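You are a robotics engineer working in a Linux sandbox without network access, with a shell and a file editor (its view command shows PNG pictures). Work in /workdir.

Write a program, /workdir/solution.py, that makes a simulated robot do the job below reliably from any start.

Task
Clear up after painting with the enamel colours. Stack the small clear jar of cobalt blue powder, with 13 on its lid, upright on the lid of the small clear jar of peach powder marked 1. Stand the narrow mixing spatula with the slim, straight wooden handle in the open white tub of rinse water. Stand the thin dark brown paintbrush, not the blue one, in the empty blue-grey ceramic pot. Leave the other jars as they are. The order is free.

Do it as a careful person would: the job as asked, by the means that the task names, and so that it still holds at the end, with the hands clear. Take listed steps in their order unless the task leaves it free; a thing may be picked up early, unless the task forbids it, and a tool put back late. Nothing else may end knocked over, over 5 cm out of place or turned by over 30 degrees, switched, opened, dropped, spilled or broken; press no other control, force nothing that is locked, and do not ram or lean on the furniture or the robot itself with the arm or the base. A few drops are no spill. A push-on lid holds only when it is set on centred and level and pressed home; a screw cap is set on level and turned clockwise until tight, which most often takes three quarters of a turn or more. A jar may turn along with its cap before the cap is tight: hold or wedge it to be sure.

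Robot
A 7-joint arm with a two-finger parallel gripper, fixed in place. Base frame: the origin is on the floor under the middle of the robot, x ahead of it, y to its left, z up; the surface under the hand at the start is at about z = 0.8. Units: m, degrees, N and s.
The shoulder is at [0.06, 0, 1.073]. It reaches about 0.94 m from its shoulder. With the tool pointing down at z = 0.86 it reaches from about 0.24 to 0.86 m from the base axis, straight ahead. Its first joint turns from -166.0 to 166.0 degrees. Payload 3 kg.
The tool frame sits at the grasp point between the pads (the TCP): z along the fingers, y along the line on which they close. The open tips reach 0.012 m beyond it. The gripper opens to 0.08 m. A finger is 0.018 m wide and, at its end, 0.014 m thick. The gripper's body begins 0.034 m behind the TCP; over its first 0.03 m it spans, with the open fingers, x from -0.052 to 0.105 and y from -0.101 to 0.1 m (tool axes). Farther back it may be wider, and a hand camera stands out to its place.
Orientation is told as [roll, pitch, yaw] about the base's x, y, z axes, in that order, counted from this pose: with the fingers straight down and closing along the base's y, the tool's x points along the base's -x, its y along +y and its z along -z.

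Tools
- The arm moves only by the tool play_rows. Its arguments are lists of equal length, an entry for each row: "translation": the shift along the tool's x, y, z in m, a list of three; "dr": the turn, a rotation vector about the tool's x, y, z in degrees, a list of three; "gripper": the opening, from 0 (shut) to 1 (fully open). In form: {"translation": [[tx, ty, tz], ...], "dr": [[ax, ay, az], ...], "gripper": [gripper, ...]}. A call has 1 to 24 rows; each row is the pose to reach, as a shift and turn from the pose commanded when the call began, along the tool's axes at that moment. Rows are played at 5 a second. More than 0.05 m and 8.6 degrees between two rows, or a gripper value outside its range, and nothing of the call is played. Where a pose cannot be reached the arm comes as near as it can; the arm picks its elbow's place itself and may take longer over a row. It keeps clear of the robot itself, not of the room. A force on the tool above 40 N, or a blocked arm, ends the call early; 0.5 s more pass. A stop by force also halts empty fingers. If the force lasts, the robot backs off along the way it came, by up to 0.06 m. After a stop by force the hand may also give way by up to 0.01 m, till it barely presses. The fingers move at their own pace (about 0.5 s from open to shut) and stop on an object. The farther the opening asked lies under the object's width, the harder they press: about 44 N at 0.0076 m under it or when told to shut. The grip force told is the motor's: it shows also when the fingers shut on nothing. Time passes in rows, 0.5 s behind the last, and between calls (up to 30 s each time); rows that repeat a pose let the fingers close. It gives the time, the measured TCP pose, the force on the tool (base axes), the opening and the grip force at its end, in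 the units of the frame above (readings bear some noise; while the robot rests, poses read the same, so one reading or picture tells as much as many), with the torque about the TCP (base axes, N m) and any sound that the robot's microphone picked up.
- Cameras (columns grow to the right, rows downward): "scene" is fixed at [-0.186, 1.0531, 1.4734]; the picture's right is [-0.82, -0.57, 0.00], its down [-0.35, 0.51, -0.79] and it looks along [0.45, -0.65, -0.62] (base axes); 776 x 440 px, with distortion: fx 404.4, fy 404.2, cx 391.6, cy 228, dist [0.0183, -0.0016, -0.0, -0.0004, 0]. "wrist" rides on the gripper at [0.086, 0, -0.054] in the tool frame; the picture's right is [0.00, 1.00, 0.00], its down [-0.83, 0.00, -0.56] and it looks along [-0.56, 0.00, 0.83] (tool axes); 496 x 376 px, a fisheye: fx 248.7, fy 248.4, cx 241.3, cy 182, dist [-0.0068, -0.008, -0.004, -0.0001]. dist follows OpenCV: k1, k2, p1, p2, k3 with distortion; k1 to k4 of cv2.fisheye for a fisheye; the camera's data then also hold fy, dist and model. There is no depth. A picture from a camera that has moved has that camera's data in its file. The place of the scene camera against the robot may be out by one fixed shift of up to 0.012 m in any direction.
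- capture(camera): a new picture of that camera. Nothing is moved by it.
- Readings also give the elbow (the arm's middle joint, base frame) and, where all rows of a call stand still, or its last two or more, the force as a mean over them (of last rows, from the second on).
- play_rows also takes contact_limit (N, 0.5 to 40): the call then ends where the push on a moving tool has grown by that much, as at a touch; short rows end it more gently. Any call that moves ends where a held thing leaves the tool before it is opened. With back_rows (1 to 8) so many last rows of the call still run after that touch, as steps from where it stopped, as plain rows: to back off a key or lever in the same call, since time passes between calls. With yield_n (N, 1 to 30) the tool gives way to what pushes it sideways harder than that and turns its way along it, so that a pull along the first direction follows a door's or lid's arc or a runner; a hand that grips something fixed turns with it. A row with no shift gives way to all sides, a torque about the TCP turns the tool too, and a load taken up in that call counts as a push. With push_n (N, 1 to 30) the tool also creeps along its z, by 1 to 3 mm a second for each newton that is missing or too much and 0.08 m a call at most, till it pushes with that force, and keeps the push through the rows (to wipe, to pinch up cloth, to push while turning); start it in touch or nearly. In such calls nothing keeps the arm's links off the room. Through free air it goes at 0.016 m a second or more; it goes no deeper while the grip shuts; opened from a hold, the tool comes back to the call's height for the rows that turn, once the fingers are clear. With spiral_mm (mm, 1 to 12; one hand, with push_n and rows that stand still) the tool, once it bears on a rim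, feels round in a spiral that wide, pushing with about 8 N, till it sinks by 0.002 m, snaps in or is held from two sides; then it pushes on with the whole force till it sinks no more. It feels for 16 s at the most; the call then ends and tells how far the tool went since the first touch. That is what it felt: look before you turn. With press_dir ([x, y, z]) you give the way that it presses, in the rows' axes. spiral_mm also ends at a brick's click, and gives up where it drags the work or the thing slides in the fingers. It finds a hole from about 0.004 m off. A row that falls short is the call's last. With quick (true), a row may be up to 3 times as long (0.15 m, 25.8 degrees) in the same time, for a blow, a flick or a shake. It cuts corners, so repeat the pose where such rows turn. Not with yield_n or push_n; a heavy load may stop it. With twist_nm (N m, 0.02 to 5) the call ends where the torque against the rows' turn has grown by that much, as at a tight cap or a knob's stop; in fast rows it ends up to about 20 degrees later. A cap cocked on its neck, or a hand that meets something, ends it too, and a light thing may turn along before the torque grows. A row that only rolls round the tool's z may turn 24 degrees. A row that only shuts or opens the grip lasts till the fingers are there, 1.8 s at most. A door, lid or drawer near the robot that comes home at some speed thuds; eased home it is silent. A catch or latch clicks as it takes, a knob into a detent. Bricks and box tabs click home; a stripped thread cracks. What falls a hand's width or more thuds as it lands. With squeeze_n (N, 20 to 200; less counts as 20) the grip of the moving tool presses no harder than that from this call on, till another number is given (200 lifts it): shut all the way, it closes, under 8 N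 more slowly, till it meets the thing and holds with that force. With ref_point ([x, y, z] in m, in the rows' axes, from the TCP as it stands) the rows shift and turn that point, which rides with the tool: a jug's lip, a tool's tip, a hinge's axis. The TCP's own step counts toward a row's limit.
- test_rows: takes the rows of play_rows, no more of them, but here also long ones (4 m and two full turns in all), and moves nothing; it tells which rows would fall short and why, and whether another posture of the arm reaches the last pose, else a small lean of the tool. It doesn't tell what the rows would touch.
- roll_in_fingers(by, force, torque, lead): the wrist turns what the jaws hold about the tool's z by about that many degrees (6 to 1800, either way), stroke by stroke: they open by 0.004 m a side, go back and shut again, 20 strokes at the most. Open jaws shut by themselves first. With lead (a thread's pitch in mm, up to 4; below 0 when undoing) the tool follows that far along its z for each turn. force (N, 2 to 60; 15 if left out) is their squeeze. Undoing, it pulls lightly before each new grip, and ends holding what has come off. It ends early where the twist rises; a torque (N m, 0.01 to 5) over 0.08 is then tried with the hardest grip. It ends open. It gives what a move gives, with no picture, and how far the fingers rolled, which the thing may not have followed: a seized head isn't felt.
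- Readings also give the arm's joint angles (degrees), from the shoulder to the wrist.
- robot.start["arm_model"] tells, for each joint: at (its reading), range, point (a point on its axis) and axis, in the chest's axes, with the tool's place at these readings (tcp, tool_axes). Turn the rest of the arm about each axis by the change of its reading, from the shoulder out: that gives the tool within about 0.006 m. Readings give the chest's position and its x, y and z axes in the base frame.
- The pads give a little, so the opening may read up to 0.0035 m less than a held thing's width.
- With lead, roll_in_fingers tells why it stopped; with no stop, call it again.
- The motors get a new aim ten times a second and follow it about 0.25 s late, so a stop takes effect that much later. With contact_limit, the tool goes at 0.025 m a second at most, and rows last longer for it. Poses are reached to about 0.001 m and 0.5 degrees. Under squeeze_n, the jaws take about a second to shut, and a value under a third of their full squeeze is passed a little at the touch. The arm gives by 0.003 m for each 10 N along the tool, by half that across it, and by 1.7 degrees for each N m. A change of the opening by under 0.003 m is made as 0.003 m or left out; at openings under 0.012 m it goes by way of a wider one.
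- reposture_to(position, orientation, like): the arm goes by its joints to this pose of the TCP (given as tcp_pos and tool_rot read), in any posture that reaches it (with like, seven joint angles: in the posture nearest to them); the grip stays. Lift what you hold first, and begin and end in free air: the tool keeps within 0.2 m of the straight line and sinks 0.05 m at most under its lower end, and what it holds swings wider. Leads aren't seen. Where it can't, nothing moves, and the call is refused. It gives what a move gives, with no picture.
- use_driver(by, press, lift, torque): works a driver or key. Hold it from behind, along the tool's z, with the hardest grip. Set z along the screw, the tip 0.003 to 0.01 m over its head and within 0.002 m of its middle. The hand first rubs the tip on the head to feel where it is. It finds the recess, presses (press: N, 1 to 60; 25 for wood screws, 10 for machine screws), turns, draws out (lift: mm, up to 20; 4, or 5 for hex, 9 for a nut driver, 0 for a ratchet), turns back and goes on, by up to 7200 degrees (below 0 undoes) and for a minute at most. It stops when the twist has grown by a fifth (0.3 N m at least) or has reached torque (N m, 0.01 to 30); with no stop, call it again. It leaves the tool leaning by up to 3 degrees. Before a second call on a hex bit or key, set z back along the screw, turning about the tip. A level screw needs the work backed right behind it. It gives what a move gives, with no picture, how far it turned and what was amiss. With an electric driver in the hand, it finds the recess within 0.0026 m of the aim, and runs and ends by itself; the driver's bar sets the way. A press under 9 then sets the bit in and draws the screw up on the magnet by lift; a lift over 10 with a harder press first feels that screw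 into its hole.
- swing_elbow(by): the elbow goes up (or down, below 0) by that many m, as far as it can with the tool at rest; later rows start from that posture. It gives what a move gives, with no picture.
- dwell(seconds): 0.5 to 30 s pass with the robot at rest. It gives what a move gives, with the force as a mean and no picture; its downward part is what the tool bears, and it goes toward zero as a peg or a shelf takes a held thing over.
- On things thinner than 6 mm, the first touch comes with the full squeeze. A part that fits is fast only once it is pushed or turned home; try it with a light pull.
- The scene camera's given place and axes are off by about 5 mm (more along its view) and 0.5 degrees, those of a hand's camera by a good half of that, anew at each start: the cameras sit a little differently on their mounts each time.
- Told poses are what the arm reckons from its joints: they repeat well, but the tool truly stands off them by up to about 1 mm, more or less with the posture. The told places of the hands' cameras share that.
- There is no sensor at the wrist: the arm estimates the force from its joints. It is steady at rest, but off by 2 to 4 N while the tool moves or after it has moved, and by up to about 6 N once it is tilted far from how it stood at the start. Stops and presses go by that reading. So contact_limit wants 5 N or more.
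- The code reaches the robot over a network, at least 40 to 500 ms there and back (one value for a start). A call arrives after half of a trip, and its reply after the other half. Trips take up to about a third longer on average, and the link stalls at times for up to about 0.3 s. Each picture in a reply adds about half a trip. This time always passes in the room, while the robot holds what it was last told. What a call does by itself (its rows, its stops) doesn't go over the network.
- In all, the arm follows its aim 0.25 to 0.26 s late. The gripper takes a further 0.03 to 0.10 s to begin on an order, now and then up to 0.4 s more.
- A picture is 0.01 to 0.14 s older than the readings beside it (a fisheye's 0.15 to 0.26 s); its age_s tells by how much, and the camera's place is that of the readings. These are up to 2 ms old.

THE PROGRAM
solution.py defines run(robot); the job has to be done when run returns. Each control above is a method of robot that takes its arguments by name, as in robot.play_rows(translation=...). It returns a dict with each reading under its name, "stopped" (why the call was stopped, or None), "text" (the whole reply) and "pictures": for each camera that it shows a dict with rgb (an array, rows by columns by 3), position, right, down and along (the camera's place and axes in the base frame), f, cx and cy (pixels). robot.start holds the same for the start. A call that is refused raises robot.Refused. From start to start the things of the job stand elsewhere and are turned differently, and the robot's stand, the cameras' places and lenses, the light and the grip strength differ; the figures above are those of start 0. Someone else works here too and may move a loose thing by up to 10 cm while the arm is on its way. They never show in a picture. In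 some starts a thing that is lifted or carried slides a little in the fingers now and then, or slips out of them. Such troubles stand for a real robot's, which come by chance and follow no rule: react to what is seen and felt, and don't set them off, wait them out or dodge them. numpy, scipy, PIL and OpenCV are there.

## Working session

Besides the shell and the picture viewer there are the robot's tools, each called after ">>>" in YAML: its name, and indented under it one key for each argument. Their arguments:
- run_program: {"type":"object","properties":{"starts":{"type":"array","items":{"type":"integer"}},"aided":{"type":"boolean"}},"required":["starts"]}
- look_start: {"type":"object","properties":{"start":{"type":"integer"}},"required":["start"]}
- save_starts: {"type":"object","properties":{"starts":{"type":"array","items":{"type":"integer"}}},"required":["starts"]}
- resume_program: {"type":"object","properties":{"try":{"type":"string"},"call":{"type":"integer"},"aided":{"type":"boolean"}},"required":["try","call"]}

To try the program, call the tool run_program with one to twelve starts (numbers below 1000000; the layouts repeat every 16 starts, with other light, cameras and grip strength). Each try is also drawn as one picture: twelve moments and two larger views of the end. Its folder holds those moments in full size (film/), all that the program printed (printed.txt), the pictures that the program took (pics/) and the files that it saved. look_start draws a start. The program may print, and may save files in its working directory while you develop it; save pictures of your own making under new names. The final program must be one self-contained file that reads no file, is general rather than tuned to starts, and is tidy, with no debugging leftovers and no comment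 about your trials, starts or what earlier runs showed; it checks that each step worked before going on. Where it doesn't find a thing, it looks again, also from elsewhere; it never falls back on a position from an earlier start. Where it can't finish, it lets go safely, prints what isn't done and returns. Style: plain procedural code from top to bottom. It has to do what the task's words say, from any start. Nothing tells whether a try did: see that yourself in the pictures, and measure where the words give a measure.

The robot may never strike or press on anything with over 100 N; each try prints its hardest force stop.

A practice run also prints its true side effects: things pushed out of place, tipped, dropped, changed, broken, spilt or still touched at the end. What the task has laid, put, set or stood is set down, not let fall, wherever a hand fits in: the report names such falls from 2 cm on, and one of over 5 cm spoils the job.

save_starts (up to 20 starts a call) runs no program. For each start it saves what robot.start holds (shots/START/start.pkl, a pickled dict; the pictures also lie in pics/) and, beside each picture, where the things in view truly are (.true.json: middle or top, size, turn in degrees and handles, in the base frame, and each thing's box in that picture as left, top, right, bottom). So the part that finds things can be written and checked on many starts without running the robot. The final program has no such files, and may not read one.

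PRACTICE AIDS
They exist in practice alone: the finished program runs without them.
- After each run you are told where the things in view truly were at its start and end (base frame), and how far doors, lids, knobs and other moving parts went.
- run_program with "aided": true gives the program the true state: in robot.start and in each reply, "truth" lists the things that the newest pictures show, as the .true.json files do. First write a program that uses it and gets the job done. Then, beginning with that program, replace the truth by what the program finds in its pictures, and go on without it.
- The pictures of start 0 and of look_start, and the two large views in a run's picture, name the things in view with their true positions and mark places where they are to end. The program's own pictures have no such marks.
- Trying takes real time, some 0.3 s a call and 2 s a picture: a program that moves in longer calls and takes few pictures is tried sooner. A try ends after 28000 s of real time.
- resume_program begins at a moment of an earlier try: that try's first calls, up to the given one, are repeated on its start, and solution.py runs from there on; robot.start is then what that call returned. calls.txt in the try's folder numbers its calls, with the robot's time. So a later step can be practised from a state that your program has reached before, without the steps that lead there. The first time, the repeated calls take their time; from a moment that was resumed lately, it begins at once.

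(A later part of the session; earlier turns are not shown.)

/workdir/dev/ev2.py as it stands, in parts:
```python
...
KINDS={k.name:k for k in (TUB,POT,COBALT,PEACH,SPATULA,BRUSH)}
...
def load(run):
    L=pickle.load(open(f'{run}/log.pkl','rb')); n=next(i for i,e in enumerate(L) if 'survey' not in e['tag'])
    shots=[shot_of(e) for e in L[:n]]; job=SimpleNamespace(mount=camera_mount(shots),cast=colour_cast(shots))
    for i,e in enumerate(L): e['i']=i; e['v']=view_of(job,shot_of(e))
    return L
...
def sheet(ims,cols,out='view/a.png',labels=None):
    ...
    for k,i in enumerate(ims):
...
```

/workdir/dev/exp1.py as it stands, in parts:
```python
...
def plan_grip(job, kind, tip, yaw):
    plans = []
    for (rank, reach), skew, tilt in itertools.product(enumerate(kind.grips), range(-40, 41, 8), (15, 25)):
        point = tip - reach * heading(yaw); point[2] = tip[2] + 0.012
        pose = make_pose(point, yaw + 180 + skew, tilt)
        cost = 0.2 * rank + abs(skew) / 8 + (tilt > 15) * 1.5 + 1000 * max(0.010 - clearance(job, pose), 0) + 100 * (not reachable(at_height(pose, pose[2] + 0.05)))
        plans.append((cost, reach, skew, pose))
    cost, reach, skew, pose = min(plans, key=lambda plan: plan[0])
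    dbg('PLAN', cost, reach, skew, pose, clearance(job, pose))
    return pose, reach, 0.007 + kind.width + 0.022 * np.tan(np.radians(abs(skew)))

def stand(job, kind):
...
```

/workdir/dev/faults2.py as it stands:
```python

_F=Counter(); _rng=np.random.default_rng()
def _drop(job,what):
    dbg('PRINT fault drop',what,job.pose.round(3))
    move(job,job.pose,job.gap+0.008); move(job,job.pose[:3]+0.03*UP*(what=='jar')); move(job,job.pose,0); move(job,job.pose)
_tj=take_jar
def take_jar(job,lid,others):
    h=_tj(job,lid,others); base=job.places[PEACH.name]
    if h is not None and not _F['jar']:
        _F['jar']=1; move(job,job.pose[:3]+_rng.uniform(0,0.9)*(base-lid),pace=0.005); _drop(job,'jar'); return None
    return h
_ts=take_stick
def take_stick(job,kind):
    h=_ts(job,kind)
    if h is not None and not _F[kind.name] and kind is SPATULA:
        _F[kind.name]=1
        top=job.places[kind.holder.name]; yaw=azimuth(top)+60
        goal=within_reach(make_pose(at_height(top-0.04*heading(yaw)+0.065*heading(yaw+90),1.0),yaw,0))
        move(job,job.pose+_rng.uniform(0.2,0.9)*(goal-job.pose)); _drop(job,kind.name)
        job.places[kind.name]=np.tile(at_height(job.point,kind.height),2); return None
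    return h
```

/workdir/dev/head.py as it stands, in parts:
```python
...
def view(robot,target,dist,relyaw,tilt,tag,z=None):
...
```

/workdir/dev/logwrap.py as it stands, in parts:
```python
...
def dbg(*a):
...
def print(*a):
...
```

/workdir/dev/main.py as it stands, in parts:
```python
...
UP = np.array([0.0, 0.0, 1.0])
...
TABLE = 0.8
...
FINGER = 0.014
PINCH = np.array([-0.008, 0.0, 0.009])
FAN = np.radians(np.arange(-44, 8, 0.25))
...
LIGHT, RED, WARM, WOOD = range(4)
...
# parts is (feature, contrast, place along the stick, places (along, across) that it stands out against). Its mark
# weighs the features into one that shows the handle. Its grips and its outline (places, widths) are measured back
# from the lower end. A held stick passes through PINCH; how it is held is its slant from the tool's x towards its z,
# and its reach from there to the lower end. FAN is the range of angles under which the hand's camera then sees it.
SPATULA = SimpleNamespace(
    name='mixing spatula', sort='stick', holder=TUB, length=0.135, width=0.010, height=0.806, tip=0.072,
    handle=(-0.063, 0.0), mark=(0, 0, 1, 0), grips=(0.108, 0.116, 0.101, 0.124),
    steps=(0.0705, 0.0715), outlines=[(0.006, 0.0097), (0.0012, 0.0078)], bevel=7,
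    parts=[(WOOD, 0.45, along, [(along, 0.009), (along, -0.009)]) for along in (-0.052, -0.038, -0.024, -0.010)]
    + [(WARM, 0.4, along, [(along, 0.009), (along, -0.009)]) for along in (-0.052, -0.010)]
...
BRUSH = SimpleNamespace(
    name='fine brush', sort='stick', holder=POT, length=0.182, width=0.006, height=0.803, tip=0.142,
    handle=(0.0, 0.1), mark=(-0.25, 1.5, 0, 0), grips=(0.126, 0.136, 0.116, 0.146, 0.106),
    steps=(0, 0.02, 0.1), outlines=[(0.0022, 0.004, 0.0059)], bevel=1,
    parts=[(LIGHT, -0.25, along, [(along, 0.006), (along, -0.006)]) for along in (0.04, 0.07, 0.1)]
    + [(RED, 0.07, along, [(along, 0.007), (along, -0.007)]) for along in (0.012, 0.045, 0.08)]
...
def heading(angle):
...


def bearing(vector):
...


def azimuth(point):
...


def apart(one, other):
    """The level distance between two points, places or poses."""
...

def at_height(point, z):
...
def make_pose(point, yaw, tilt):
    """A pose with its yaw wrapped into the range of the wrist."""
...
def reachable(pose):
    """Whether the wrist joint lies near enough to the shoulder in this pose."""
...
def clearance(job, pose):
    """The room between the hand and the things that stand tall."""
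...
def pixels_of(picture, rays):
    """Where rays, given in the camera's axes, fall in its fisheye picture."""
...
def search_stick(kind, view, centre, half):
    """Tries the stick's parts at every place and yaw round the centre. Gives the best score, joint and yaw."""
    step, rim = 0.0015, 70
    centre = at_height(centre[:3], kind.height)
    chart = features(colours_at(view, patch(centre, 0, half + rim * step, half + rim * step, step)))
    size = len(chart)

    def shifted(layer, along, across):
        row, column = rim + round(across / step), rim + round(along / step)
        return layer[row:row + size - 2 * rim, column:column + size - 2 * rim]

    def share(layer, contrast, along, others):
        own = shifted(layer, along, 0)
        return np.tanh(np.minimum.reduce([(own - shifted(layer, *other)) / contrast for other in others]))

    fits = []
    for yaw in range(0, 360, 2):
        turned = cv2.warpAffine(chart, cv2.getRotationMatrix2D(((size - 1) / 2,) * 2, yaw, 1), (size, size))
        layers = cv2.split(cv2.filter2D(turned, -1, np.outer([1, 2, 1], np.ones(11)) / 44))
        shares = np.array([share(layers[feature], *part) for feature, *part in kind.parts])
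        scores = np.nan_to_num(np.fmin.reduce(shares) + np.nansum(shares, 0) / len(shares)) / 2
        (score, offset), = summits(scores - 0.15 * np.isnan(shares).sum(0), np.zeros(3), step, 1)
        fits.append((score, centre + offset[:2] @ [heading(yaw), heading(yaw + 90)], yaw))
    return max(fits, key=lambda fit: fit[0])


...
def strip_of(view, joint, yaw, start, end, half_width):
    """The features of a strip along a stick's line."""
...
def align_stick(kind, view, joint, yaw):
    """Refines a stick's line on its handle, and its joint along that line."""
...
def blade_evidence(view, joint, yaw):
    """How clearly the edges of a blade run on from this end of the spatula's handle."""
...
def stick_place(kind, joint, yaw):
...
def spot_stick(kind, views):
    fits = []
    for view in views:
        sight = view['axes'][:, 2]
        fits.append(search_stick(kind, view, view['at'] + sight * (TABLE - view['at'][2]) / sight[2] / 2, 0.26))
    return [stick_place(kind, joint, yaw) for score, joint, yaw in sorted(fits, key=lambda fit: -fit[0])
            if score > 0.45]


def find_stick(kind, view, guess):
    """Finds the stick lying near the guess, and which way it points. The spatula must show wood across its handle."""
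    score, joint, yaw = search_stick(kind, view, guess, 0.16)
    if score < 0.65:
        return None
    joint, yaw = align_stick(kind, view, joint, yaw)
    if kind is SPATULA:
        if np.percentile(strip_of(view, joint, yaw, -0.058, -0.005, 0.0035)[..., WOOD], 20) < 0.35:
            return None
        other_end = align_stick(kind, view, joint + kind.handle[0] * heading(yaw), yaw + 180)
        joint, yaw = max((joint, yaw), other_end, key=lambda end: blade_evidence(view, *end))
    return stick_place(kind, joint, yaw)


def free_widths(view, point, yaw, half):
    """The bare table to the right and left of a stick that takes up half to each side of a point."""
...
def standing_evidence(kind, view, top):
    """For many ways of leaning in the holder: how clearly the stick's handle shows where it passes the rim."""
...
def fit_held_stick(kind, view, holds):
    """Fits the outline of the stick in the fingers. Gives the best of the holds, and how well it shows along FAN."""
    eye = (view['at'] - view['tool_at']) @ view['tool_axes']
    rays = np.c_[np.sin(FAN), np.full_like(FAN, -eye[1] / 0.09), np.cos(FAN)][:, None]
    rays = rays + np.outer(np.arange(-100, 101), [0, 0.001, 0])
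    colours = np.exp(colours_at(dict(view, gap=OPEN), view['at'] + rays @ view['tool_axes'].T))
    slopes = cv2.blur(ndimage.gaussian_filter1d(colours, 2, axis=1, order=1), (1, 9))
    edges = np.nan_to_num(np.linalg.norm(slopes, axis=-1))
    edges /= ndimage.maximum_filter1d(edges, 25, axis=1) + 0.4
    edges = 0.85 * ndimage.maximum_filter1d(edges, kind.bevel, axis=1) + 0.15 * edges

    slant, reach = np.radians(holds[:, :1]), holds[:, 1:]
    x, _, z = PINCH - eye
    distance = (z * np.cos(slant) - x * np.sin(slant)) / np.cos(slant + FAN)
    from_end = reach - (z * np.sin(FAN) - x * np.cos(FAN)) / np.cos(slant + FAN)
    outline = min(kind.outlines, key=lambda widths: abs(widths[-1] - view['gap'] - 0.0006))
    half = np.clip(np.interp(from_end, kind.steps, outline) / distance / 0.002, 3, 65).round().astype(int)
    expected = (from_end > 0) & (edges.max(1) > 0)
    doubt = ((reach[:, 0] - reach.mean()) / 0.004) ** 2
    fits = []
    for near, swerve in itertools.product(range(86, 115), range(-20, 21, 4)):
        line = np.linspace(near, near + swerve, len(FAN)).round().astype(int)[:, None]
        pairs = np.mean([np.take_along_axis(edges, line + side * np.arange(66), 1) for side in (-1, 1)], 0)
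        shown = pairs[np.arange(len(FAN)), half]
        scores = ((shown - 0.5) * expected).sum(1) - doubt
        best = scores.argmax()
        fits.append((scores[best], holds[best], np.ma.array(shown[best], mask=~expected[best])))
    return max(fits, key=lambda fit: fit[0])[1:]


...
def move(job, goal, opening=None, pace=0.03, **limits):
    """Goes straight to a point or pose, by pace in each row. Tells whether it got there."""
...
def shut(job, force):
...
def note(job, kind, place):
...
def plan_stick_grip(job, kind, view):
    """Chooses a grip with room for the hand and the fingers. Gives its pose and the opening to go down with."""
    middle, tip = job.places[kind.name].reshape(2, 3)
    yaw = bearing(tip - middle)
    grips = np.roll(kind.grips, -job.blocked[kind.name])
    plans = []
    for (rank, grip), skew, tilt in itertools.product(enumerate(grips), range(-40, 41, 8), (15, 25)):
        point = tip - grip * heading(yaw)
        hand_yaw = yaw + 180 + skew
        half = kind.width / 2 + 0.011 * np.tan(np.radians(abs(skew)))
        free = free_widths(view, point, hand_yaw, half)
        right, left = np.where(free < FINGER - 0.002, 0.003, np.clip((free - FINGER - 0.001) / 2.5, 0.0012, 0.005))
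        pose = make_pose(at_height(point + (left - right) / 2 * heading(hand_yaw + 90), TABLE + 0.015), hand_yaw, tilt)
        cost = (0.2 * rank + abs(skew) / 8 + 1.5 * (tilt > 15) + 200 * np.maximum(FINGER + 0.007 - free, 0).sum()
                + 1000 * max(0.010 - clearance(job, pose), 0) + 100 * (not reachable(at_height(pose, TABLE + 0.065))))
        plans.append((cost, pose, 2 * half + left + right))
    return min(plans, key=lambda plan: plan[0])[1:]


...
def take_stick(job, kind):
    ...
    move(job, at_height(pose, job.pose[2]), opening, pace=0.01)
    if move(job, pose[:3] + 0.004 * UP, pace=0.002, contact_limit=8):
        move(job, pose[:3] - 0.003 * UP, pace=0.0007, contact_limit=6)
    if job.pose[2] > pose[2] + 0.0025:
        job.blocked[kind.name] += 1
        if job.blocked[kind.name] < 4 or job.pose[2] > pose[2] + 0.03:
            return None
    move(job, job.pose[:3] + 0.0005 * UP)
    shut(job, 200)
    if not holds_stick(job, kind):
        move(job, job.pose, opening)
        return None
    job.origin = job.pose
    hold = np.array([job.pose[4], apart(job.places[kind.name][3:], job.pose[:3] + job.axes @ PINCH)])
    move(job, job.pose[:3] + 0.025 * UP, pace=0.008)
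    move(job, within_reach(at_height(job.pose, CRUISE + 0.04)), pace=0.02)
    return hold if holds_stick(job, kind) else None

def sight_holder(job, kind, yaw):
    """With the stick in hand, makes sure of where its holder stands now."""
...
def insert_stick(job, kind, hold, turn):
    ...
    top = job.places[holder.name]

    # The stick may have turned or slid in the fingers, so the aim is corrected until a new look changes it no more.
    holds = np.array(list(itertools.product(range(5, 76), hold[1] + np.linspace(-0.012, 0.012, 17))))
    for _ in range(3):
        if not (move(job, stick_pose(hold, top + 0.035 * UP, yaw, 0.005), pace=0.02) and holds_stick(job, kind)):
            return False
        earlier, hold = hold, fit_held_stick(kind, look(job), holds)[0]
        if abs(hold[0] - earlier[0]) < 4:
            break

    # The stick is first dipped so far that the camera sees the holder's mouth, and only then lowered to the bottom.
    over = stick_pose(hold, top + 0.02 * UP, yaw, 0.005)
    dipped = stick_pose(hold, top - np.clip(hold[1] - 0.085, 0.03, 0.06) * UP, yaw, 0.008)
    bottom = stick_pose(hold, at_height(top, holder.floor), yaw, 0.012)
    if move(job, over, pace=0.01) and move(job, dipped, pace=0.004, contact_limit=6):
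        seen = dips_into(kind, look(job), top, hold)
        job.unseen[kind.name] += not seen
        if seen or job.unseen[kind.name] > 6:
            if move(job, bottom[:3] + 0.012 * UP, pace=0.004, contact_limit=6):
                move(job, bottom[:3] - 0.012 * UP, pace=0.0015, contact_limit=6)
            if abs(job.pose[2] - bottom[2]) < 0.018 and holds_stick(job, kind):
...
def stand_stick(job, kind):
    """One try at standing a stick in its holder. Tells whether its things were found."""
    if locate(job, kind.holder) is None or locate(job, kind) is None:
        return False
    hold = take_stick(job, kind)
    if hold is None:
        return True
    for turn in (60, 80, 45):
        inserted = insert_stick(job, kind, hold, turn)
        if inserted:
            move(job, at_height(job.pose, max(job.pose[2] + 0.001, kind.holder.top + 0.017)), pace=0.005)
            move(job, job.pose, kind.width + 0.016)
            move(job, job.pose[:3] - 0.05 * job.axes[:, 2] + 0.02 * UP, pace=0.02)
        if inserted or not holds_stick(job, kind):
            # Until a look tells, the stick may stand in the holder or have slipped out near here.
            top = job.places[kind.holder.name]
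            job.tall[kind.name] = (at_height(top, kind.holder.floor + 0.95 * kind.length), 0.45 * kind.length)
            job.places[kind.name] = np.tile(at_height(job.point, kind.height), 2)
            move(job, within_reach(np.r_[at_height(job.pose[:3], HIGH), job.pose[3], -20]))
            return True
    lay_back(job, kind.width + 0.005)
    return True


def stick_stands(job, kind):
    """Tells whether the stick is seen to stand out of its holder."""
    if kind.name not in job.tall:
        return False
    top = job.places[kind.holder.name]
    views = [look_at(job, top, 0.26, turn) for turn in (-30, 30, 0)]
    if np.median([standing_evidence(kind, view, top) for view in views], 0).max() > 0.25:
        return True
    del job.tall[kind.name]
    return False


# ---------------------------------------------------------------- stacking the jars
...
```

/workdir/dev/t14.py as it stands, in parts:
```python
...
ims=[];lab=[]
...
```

View /workdir/runs/024_start131/film.png

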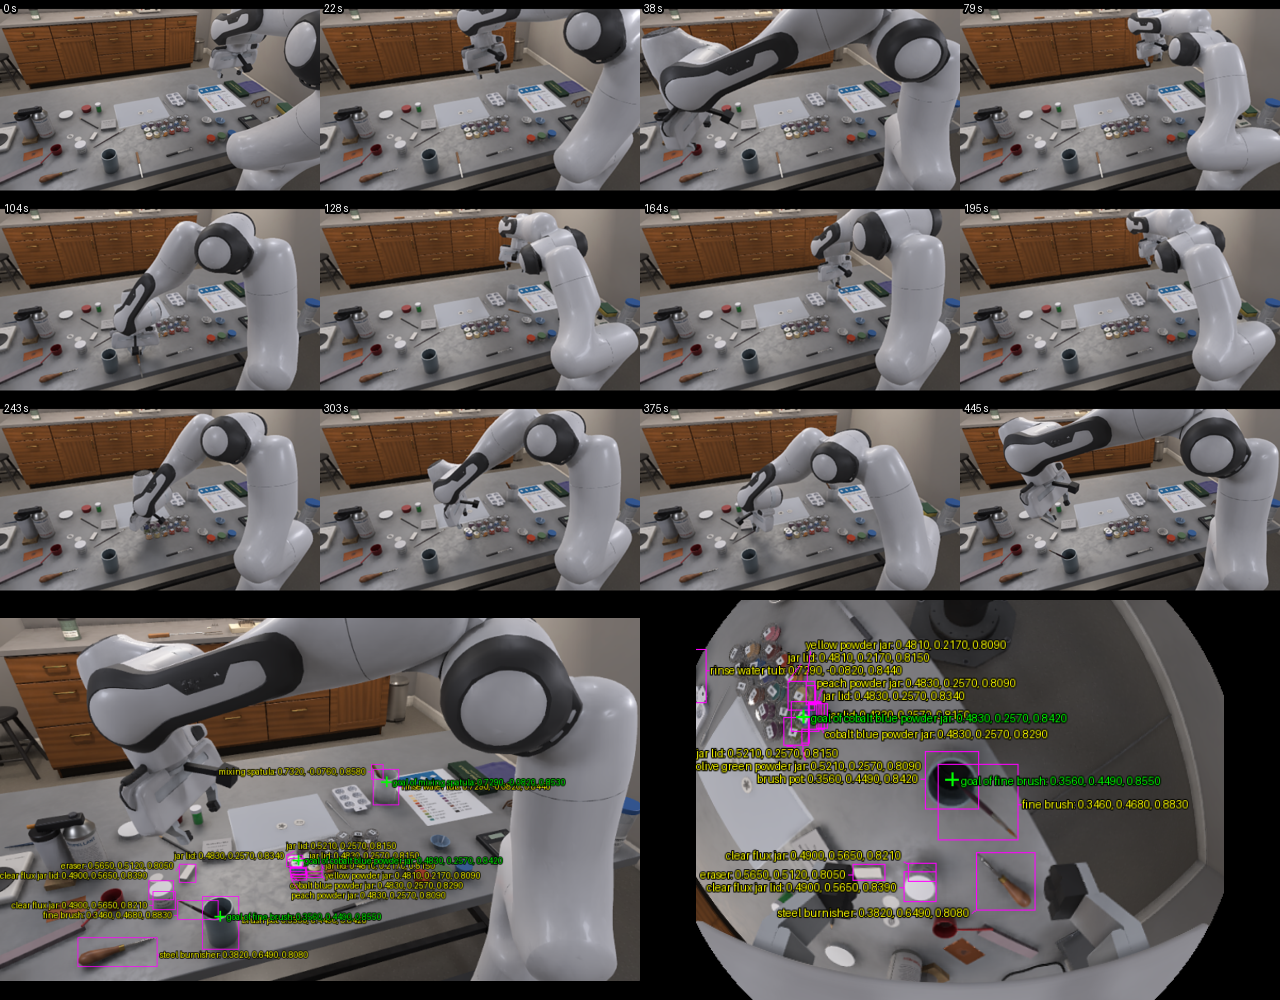

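```bash
cd /workdir && cat > dev/t17.py <<'E'
import sys; sys.path.insert(0,'dev')
from ev2 import *
L=load('runs/024_start131'); T=np.array([0.5,-0.06,0.81]); ims=[];lab=[]
for e in L[:36]:
    v=e['v']; px=pixels_of(v,((T-v['at'])@v['axes'])[None])[0]
    seen=any(t['name']=='white mixing dish' for t in e['truth'] or [])
    print(e['i'],round(e['state']['clock']),px.round(),seen,end=' | ')
    if 30<px[0]<466 and 10<px[1]<300:
        im=e['pic']['rgb'].copy(); cv2.circle(im,tuple(int(x) for x in px),22,(255,0,0),1); ims.append(im); lab.append(f"{e['i']} t={e['state']['clock']:.0f}")
sheet(ims[:12],4,labels=lab)
E
python3 dev/t17.py; grep -E "heard" runs/024_start131/log.txt
```

```text
0 3 [430. -35.] False | 1 6 [380. 106.] False | 2 8 [366. -21.] False | 3 11 [303. 137.] True | 4 14 [258. -16.] True | 5 16 [205. 141.] True | 6 20 [142. -19.] False | 7 23 [119. 117.] False | 8 26 [ 67. -31.] False | 9 28 [66. 75.] False | 10 32 [ 33. -53.] False | 11 35 [46. 27.] False | 12 38 [ 31. -77.] False | 13 43 [-26. 122.] False | 14 46 [ 142. -107.] False | 15 55 [141.   5.] True | 16 58 [331.   2.] True | 17 83 [-17. 190.] False | 18 87 [ 82. -66.] False | 19 91 [ 23. 279.] False | 20 91 [ 23. 279.] False | 21 97 [ -3. 308.] False | 22 128 [140.   7.] True | 23 131 [334.   1.] True | 24 134 [140.  96.] True | 25 137 [282. 101.] True | 26 139 [250.  41.] True | 27 139 [250.  41.] True | 28 146 [255.   3.] True | 29 166 [372.  50.] False | 30 168 [495. -36.] False | 31 174 [537.  17.] False | 32 192 [154.  31.] False | 33 195 [320.  25.] False | 34 197 [235.   3.] False | 35 207 [-19. 140.] False |    !! None ['heard: thud']
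```

View /workdir/view/a.png

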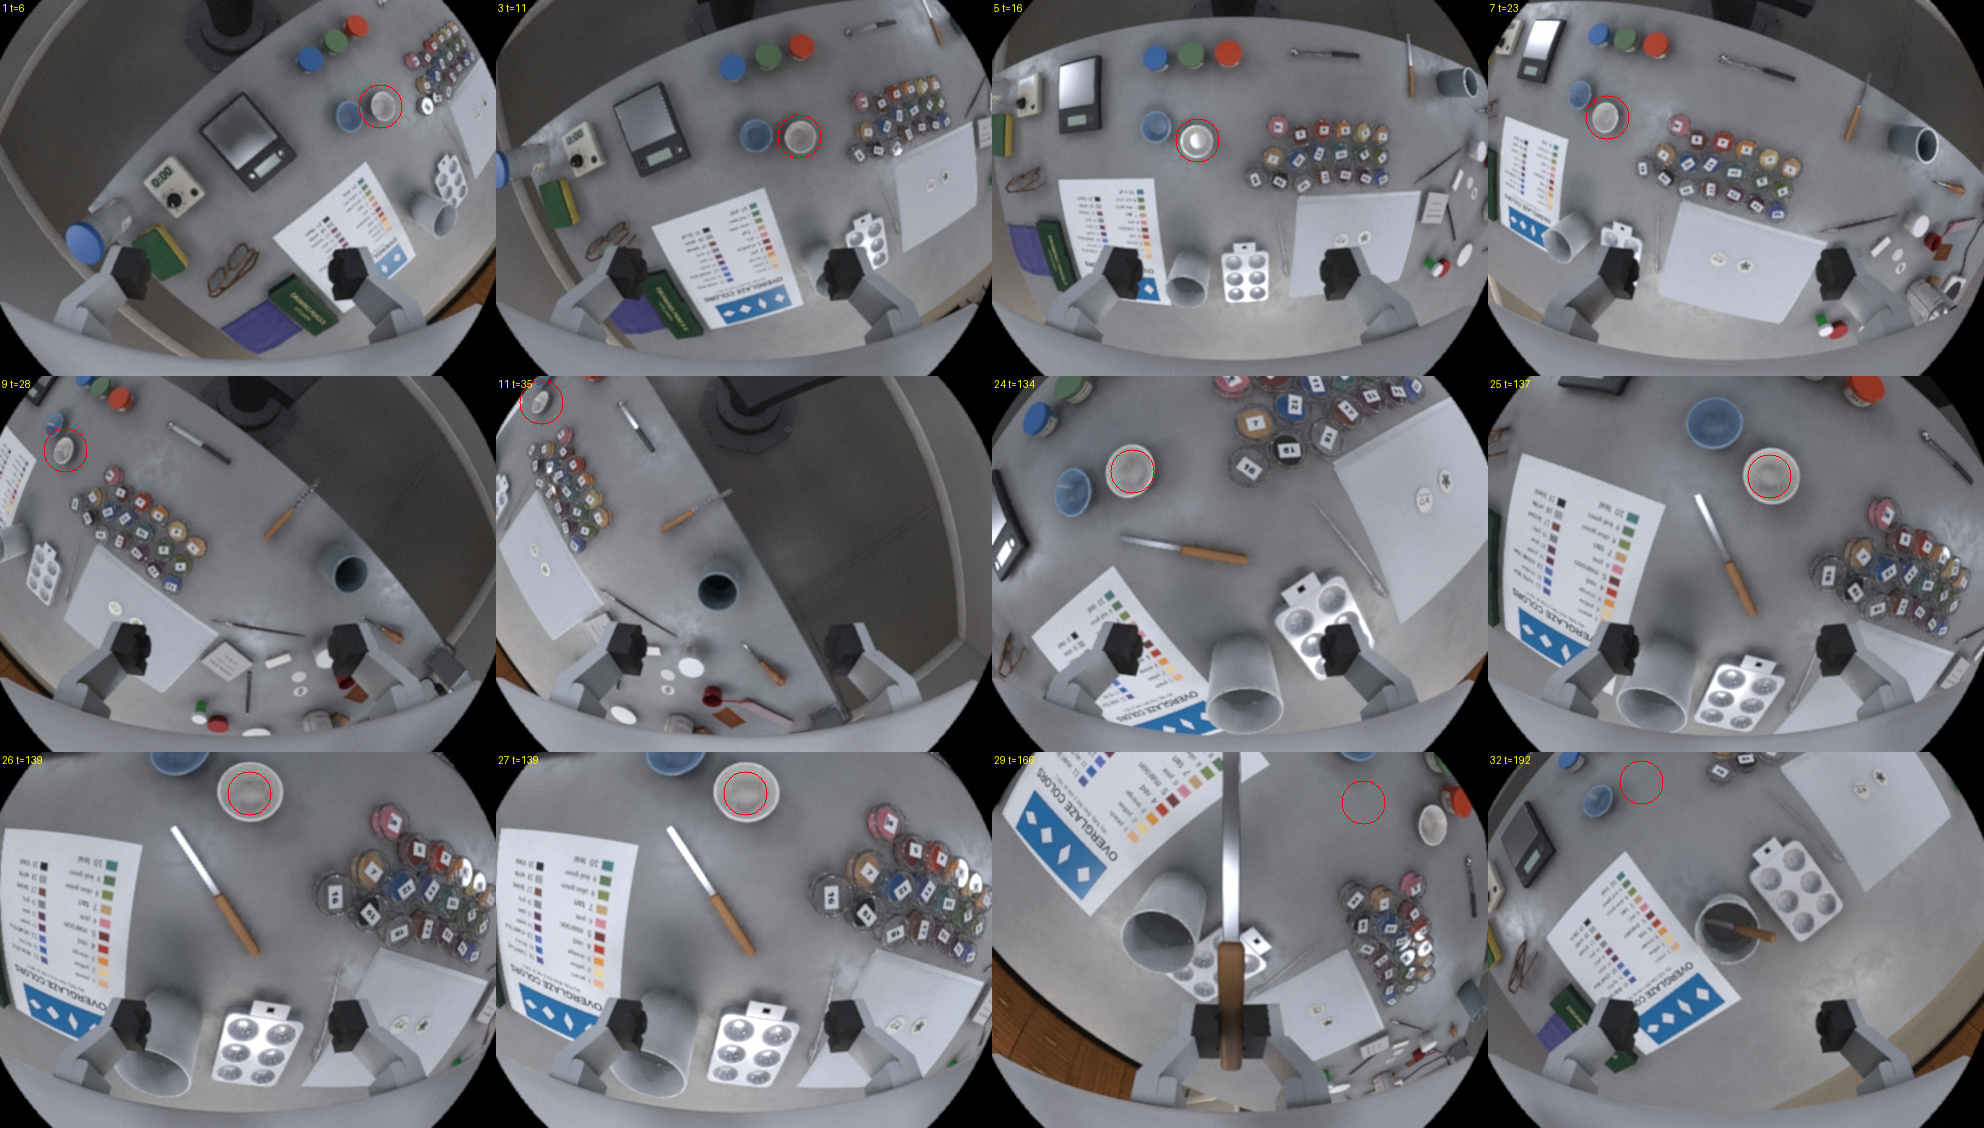

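```bash
cd /workdir && python3 - <<'E'
import glob,re,collections
R=collections.defaultdict(list)
for d in sorted(glob.glob('runs/01[3-6]_*')):
    s=int(d.split('start')[1]); last={}
    txt=open(d+'/log.txt').read().split('\n'); prev=None
    for l in txt:
        m=re.search(r'FIND (mixing spatula|fine brush) \[(.*?)\]',l)
        if m:
            import numpy as np
            p=np.array(m.group(2).split(),float); last[m.group(1)]=np.degrees(np.arctan2(p[4]-p[1],p[3]-p[0]))
        m=re.search(r'held (mixing spatula|fine brush) .* yaw (\S+)',l)
        if m and m.group(1) in last:
            y=float(m.group(2))+(180 if 'brush' in m.group(1) else 0)
            R[s%16,m.group(1)[:4]].append(round((y-last.pop(m.group(1))+180)%360-180))
for k in sorted(R): print(k,R[k],end='; ')
E
```

```text
(0, 'fine') [0, 0]; (0, 'mixi') [0, 0]; (1, 'fine') [0, 0]; (1, 'mixi') [0, 0]; (2, 'fine') [0, 0]; (2, 'mixi') [0, -1]; (3, 'fine') [0, 0]; (3, 'mixi') [-7, -8]; (4, 'fine') [0, 0]; (4, 'mixi') [-15, 16]; (5, 'fine') [0, 0, 0]; (5, 'mixi') [0, 1, 0]; (6, 'fine') [0, 0, 0]; (6, 'mixi') [16, 16, 17]; (7, 'fine') [0, 0]; (7, 'mixi') [17, 9]; (8, 'fine') [0, 0]; (8, 'mixi') [-8, 0]; (9, 'fine') [0, 0]; (9, 'mixi') [1, 0]; (10, 'fine') [9, 1, 8, 8, 8, 25]; (10, 'mixi') [-8, 1, 0, 0]; (11, 'fine') [0, 0]; (11, 'mixi') [-8, 0]; (12, 'fine') [-1]; (12, 'mixi') [39]; (13, 'fine') [0]; (13, 'mixi') [0]; (14, 'fine') [0, 0, 0]; (14, 'mixi') [0, -9]; (15, 'fine') [0, 1]; (15, 'mixi') [0, -1]; 
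```

```bash
cd /workdir && cat > dev/t18.py <<'E'
import sys; sys.path.insert(0,'dev')
from ev2 import *
out=[]
for run in sorted(glob.glob('runs/01[3-6]_*')+glob.glob('runs/024_*')):
    L=load(run); tall={}
    for k,e in enumerate(L):
        for n,g,p in e.get('finds',[]):
            if p is not None and KINDS[n].sort=='holder': tall[n]=(p,KINDS[n].radius)
            if p is not None and KINDS[n].sort=='stick' and 'take_stick' in e['tag'] and k>1 and 'take_stick' in L[k-1]['tag'] and not L[k-1].get('finds'):
                v=L[k-1]['v']; out.append(dict(run=run,i=k,kind=n,place=p,tall=dict(tall),view={a:b for a,b in v.items() if a!='log'},cast=np.median((np.log(v['rgb']+8.0)-v['log']).reshape(-1,3),0)))
pickle.dump(out,open('dev/grips.pkl','wb')); print(len(out))
E
python3 dev/t18.py; cat > dev/t19.py <<'E'
import sys; sys.path.insert(0,'dev')
from ev2 import *
import main_v3
D=pickle.load(open('dev/grips.pkl','rb')); ims=[];lab=[]
for d in D:
    kind=KINDS[d['kind']]; v=dict(d['view'],log=(np.log(d['view']['rgb']+8.0)-d['cast']).astype(np.float32))
    job=SimpleNamespace(places={kind.name:d['place']},tall=d['tall'],blocked=Counter()); yaw=bearing(d['place'][3:]-d['place'][:3])
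    res=[m.plan_stick_grip(job,kind,v) for m in (main_v3,main)]
    sk=[round((p[3]-yaw)%360-180) for p,o in res]
    if max(map(abs,sk))>8 or sk[0]!=sk[1]:
        print(d['run'][5:],kind.name[:4],[(s,int(p[4]),round(apart(p,d['place'][3:]),3)) for s,(p,o) in zip(sk,res)])
        im=v['rgb'].copy()
        for (p,o),col in zip(res,((255,0,0),(0,255,0))):
            g=at_height(p[:3],kind.height); r=apart(g,d['place'][3:])
            for a,b in ((g,g-r*heading(p[3])),(g+(o/2+FINGER)*heading(p[3]+90),g-(o/2+FINGER)*heading(p[3]+90))):
                px=pixels_of(v,(np.array([a,b])-v['at'])@v['axes']).round().astype(int); cv2.line(im,tuple(px[0].tolist()),tuple(px[1].tolist()),col,1)
        ims.append(im[:300,48:448]); lab.append(d['run'][5:]+' '+str(sk))
sheet(ims[:20],5,labels=lab)
E
python3 - <<'E'
s=open('/workdir/dev/main.py').read()
def rep(a,b):
    global s
    assert s.count(a)==1,a
    s=s.replace(a,b)
rep('''    """Chooses a grip with room for the hand and the fingers. Gives its pose and the opening to go down with."""
''','''    """Chooses a grip with room for the hand, the fingers and the swing of the stick as a skew grip shuts on it.

    Gives its pose and the opening to go down with.
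    """
''')
rep('''    grips = np.roll(kind.grips, -job.blocked[kind.name])
''','''    grips = np.roll(kind.grips, -job.blocked[kind.name])
    swings = np.degrees(np.min([free_widths(view, tip - back * heading(yaw), yaw, kind.width / 2) / (grips.max() - back)
                                for back in (0.01, 0.035, 0.06)], 0))
''')
rep('''                + 1000 * max(0.010 - clearance(job, pose), 0) + 100 * (not reachable(at_height(pose, TABLE + 0.065))))
''','''                + 1000 * max(0.010 - clearance(job, pose), 0) + 100 * (not reachable(at_height(pose, TABLE + 0.065)))
                + 0.1 * max(abs(skew) - swings[int(skew > 0)], 0))
''')
open('/workdir/dev/main.py','w').write(s)
E
python3 dev/t19.py
```

```text
108
013_start54 mixi [(16, 15, np.float64(0.101)), (16, 15, np.float64(0.101))]
014_start68 mixi [(-16, 15, np.float64(0.116)), (-16, 15, np.float64(0.116))]
015_start70 mixi [(16, 15, np.float64(0.101)), (16, 15, np.float64(0.101))]
015_start71 mixi [(16, 15, np.float64(0.124)), (16, 15, np.float64(0.124))]
015_start76 mixi [(40, 15, np.float64(0.116)), (24, 25, np.float64(0.108))]
016_start84 mixi [(16, 15, np.float64(0.124)), (16, 15, np.float64(0.124))]
016_start86 mixi [(16, 15, np.float64(0.101)), (16, 15, np.float64(0.101))]
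016_start90 fine [(24, 15, np.float64(0.146)), (24, 15, np.float64(0.146))]
024_start131 mixi [(-32, 15, np.float64(0.108)), (-24, 15, np.float64(0.101))]
024_start134 mixi [(16, 15, np.float64(0.101)), (16, 15, np.float64(0.101))]
```

View /workdir/view/a.png

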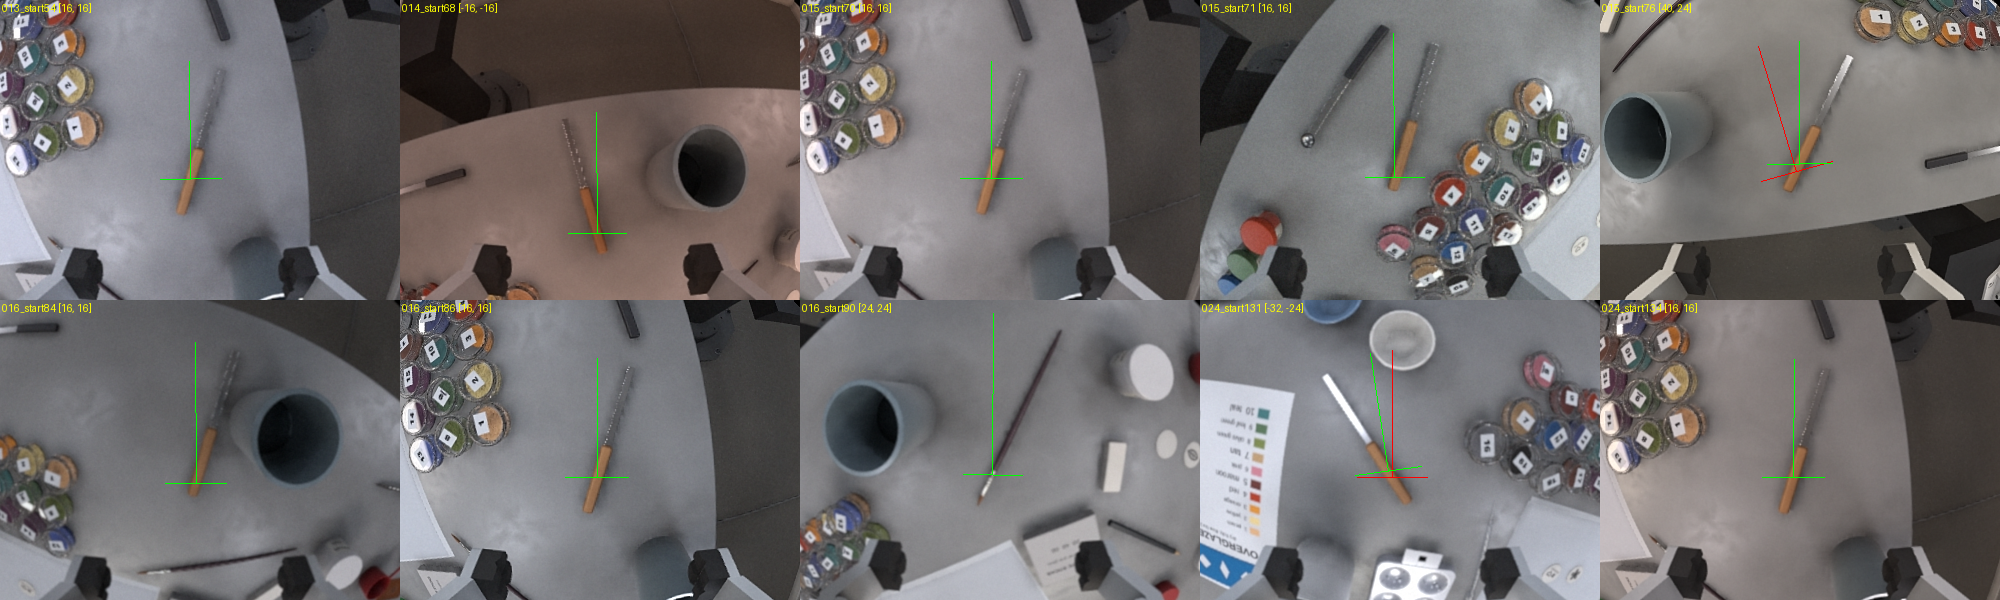

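```bash
cd /workdir && cat > dev/t15.py <<'E'
import sys; sys.path.insert(0,'dev')
from ev2 import *
D=pickle.load(open('dev/stand.pkl','rb'))
R={}
for d in D:
    kind=KINDS[d['kind']]
    if kind is BRUSH or (d['i']>45 and 'runs/01' in d['run']): continue
    vs=[dict(v,log=(np.log(v['rgb']+8.0)-d['cast']).astype(np.float32)) for v in d['views']]
    k=SimpleNamespace(**{**vars(kind),'height':d['top'][2]+kind.height-TABLE})
    t=d['t']; ok=t['foot_top_z'][0]<0.81 and t['foot_top_z'][1]>0.9
    if not ok and t['foot_top_z'][0]<0.85: continue
    P=[];W=[]
    for v in vs:
        s,j,y=search_stick(k,v,d['top'],0.06); j,y=align_stick(k,v,j,y); o=align_stick(k,v,j+k.handle[0]*heading(y),y+180)
        W.append(np.percentile(strip_of(v,j,y,-0.058,-0.005,0.003)[...,WOOD],10))
        j,y=max((j,y),o,key=lambda e:blade_evidence(v,*e)); P.append(stick_place(k,j,y))
    r=np.linalg.norm(np.ptp(P,axis=0))*1000
    R.setdefault(ok,[]).append((r,min(W)))
    if not ok: print(d['run'],d['i'],round(r,1),np.round(W,2))
print(np.sort(np.array(R[True])[:,0]).round(1),np.sort(np.array(R[True])[:,1]).round(2)[-8:])
for run in sorted(glob.glob('runs/023_*')):
    for e in load(run):
        if 'target' in e and 'glasses' in e['target'][0]:
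            s,j,y=search_stick(SPATULA,e['v'],e['target'][1],0.16); j,y=align_stick(SPATULA,e['v'],j,y); print('glasses',np.percentile(strip_of(e['v'],j,y,-0.058,-0.005,0.003)[...,WOOD],10).round(2),end=' ')
E
python3 dev/t15.py
```

```text
runs/024_start134 34 1.7 [0.64 0.82 0.75]
runs/024_start134 61 1.4 [0.61 0.83 0.74]
runs/024_start147 34 2.3 [0.74 0.9  0.89]
runs/024_start147 62 2.6 [0.71 0.91 0.87]
[ 13.3  14.2  15.6  17.   21.4  21.5  22.2  22.7  22.7  22.8  25.7  26.9
  29.5  29.7  40.9  41.5  42.4 201.3 203.2 205.3 205.6 205.6 205.8 206.
 206.  206.6 207.3 207.5 207.7 207.9 207.9 208.  208.4 208.5 208.6 209.5
 209.5 211.1 211.4 211.7 212.9 213.1 213.4 213.5 214.3 214.9 215.1 215.5
 216.  219.2 220.9 225.9 229.5 234.9 235.3] [0.   0.   0.   0.   0.   0.04 0.08 0.23]
glasses 0.0 glasses 0.0 glasses 0.0 glasses 0.0 glasses 0.0 glasses 0.0 
```

```bash
cd /workdir && python3 - <<'E'
s=open('dev/main.py').read()
def rep(a,b):
    global s
    assert s.count(a)==1,a
    s=s.replace(a,b)
rep("np.percentile(strip_of(view, joint, yaw, -0.058, -0.005, 0.0035)[..., WOOD], 20) < 0.35","np.percentile(strip_of(view, joint, yaw, -0.058, -0.005, 0.003)[..., WOOD], 10) < 0.25")
rep("""    centre = at_height(centre[:3], kind.height)
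    chart""","""    chart""")
rep("""        fits.append((score, centre + offset[:2] @""","""        fits.append((score, centre[:3] + offset[:2] @""")
rep("""        fits.append(search_stick(kind, view, view['at'] + sight * (TABLE - view['at'][2]) / sight[2] / 2, 0.26))
""","""        centre = view['at'] + sight * (TABLE - view['at'][2]) / sight[2] / 2
        fits.append(search_stick(kind, view, at_height(centre, TABLE + kind.height), 0.26))
""")
rep("height=0.806,","height=0.006,"); rep("height=0.803,","height=0.003,")
rep("""        pose = make_pose(at_height(point + (left - right) / 2 * heading(hand_yaw + 90), TABLE + 0.015), hand_yaw, tilt)
""","""        point += (left - right) / 2 * heading(hand_yaw + 90) + (0.015 - kind.height) * UP
        pose = make_pose(point, hand_yaw, tilt)
""")
rep("100 * (not reachable(at_height(pose, TABLE + 0.065))))" if False else "100 * (not reachable(at_height(pose, TABLE + 0.065)))","100 * (not reachable(at_height(pose, pose[2] + 0.05)))")
rep("np.tile(at_height(job.point, kind.height), 2)","np.tile(at_height(job.point, TABLE + kind.height), 2)")
rep("""    shut(job, 200)
""","""    shut(job, 20)
    shut(job, 200)
""")
rep("""        if abs(hold[0] - earlier[0]) < 4:
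            break

""","""        if abs(hold[0] - earlier[0]) < 4:
            break
    if abs(hold[0] - earlier[0]) > 12:
        return False

""")
rep('''    """Tells whether the stick is seen to stand out of its holder."""''','''    """Tells whether the stick is seen to stand out of its holder, rather than to be missing or to lie on its rim."""''')
rep("""    if np.median([standing_evidence(kind, view, top) for view in views], 0).max() > 0.25:
        return True
""","""    if np.median([standing_evidence(kind, view, top) for view in views], 0).max() > 0.25:
        lying = [find_stick(kind, view, top + kind.height * UP) for view in views]
        if any(place is None for place in lying) or np.linalg.norm(np.ptp(lying, axis=0)) > 0.006:
            return True
        note(job, kind, lying[-1])
""")
rep("""# weighs the features into one that shows the handle. Its grips and its outline (places, widths) are measured back
# from the lower end. A held stick passes through PINCH; how it is held is its slant from the tool's x towards its z,
# and its reach from there to the lower end. FAN is the range of angles under which the hand's camera then sees it.
""","""# weighs the features into one that shows the handle. Its grips and its stations are measured back from the lower end;
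# an outline is its widths at the stations, and the spatula has a second one for when it is held edge on. A held stick
# passes through PINCH; how it is held is its slant from the tool's x towards its z, and its reach from there to the
# lower end. FAN is the range of angles under which the hand's camera then sees it.
""")
s=s.replace("steps=(0.0705","stations=(0.0705").replace("steps=(0, 0.02","stations=(0, 0.02").replace("kind.steps","kind.stations")
open('dev/main.py','w').write(s)
f=open('dev/faults2.py').read().replace("at_height(job.point,kind.height)","at_height(job.point,TABLE+kind.height)")
open('dev/faults2.py','w').write(f)
open('dev/faults3.py','w').write('''
_F=Counter(); _rng=np.random.default_rng()
_is=insert_stick
def insert_stick(job,kind,hold,turn):
    if kind is SPATULA and not _F[kind.name]:
        _F[kind.name]=1; top=job.places[kind.holder.name]; yaw=azimuth(top)+_rng.uniform(20,90)
        if not sight_holder(job,kind,yaw): return False
        top=job.places[kind.holder.name]
        move(job,make_pose(top+0.05*UP+(hold[1]-0.098)*heading(yaw),yaw,hold[0]),pace=0.01)
        move(job,at_height(job.pose,top[2]+0.0155),pace=0.002,contact_limit=6)
        move(job,job.pose,0.02); move(job,job.pose[:3]+0.04*UP); move(job,job.pose,0); move(job,job.pose)
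        dbg('PRINT fault laid on rim'); return False
    return _is(job,kind,hold,turn)
''')
E
awk 'length>120' dev/main.py; grep -n "kind.height" dev/main.py; cat dev/main.py dev/faults3.py dev/logwrap.py dev/logwrap2.py > solution.py; python3 -c "import solution"
```

```text
413:        fits.append(search_stick(kind, view, at_height(centre, TABLE + kind.height), 0.26))
684:        point += (left - right) / 2 * heading(hand_yaw + 90) + (0.015 - kind.height) * UP
814:            job.places[kind.name] = np.tile(at_height(job.point, TABLE + kind.height), 2)
828:        lying = [find_stick(kind, view, top + kind.height * UP) for view in views]
```

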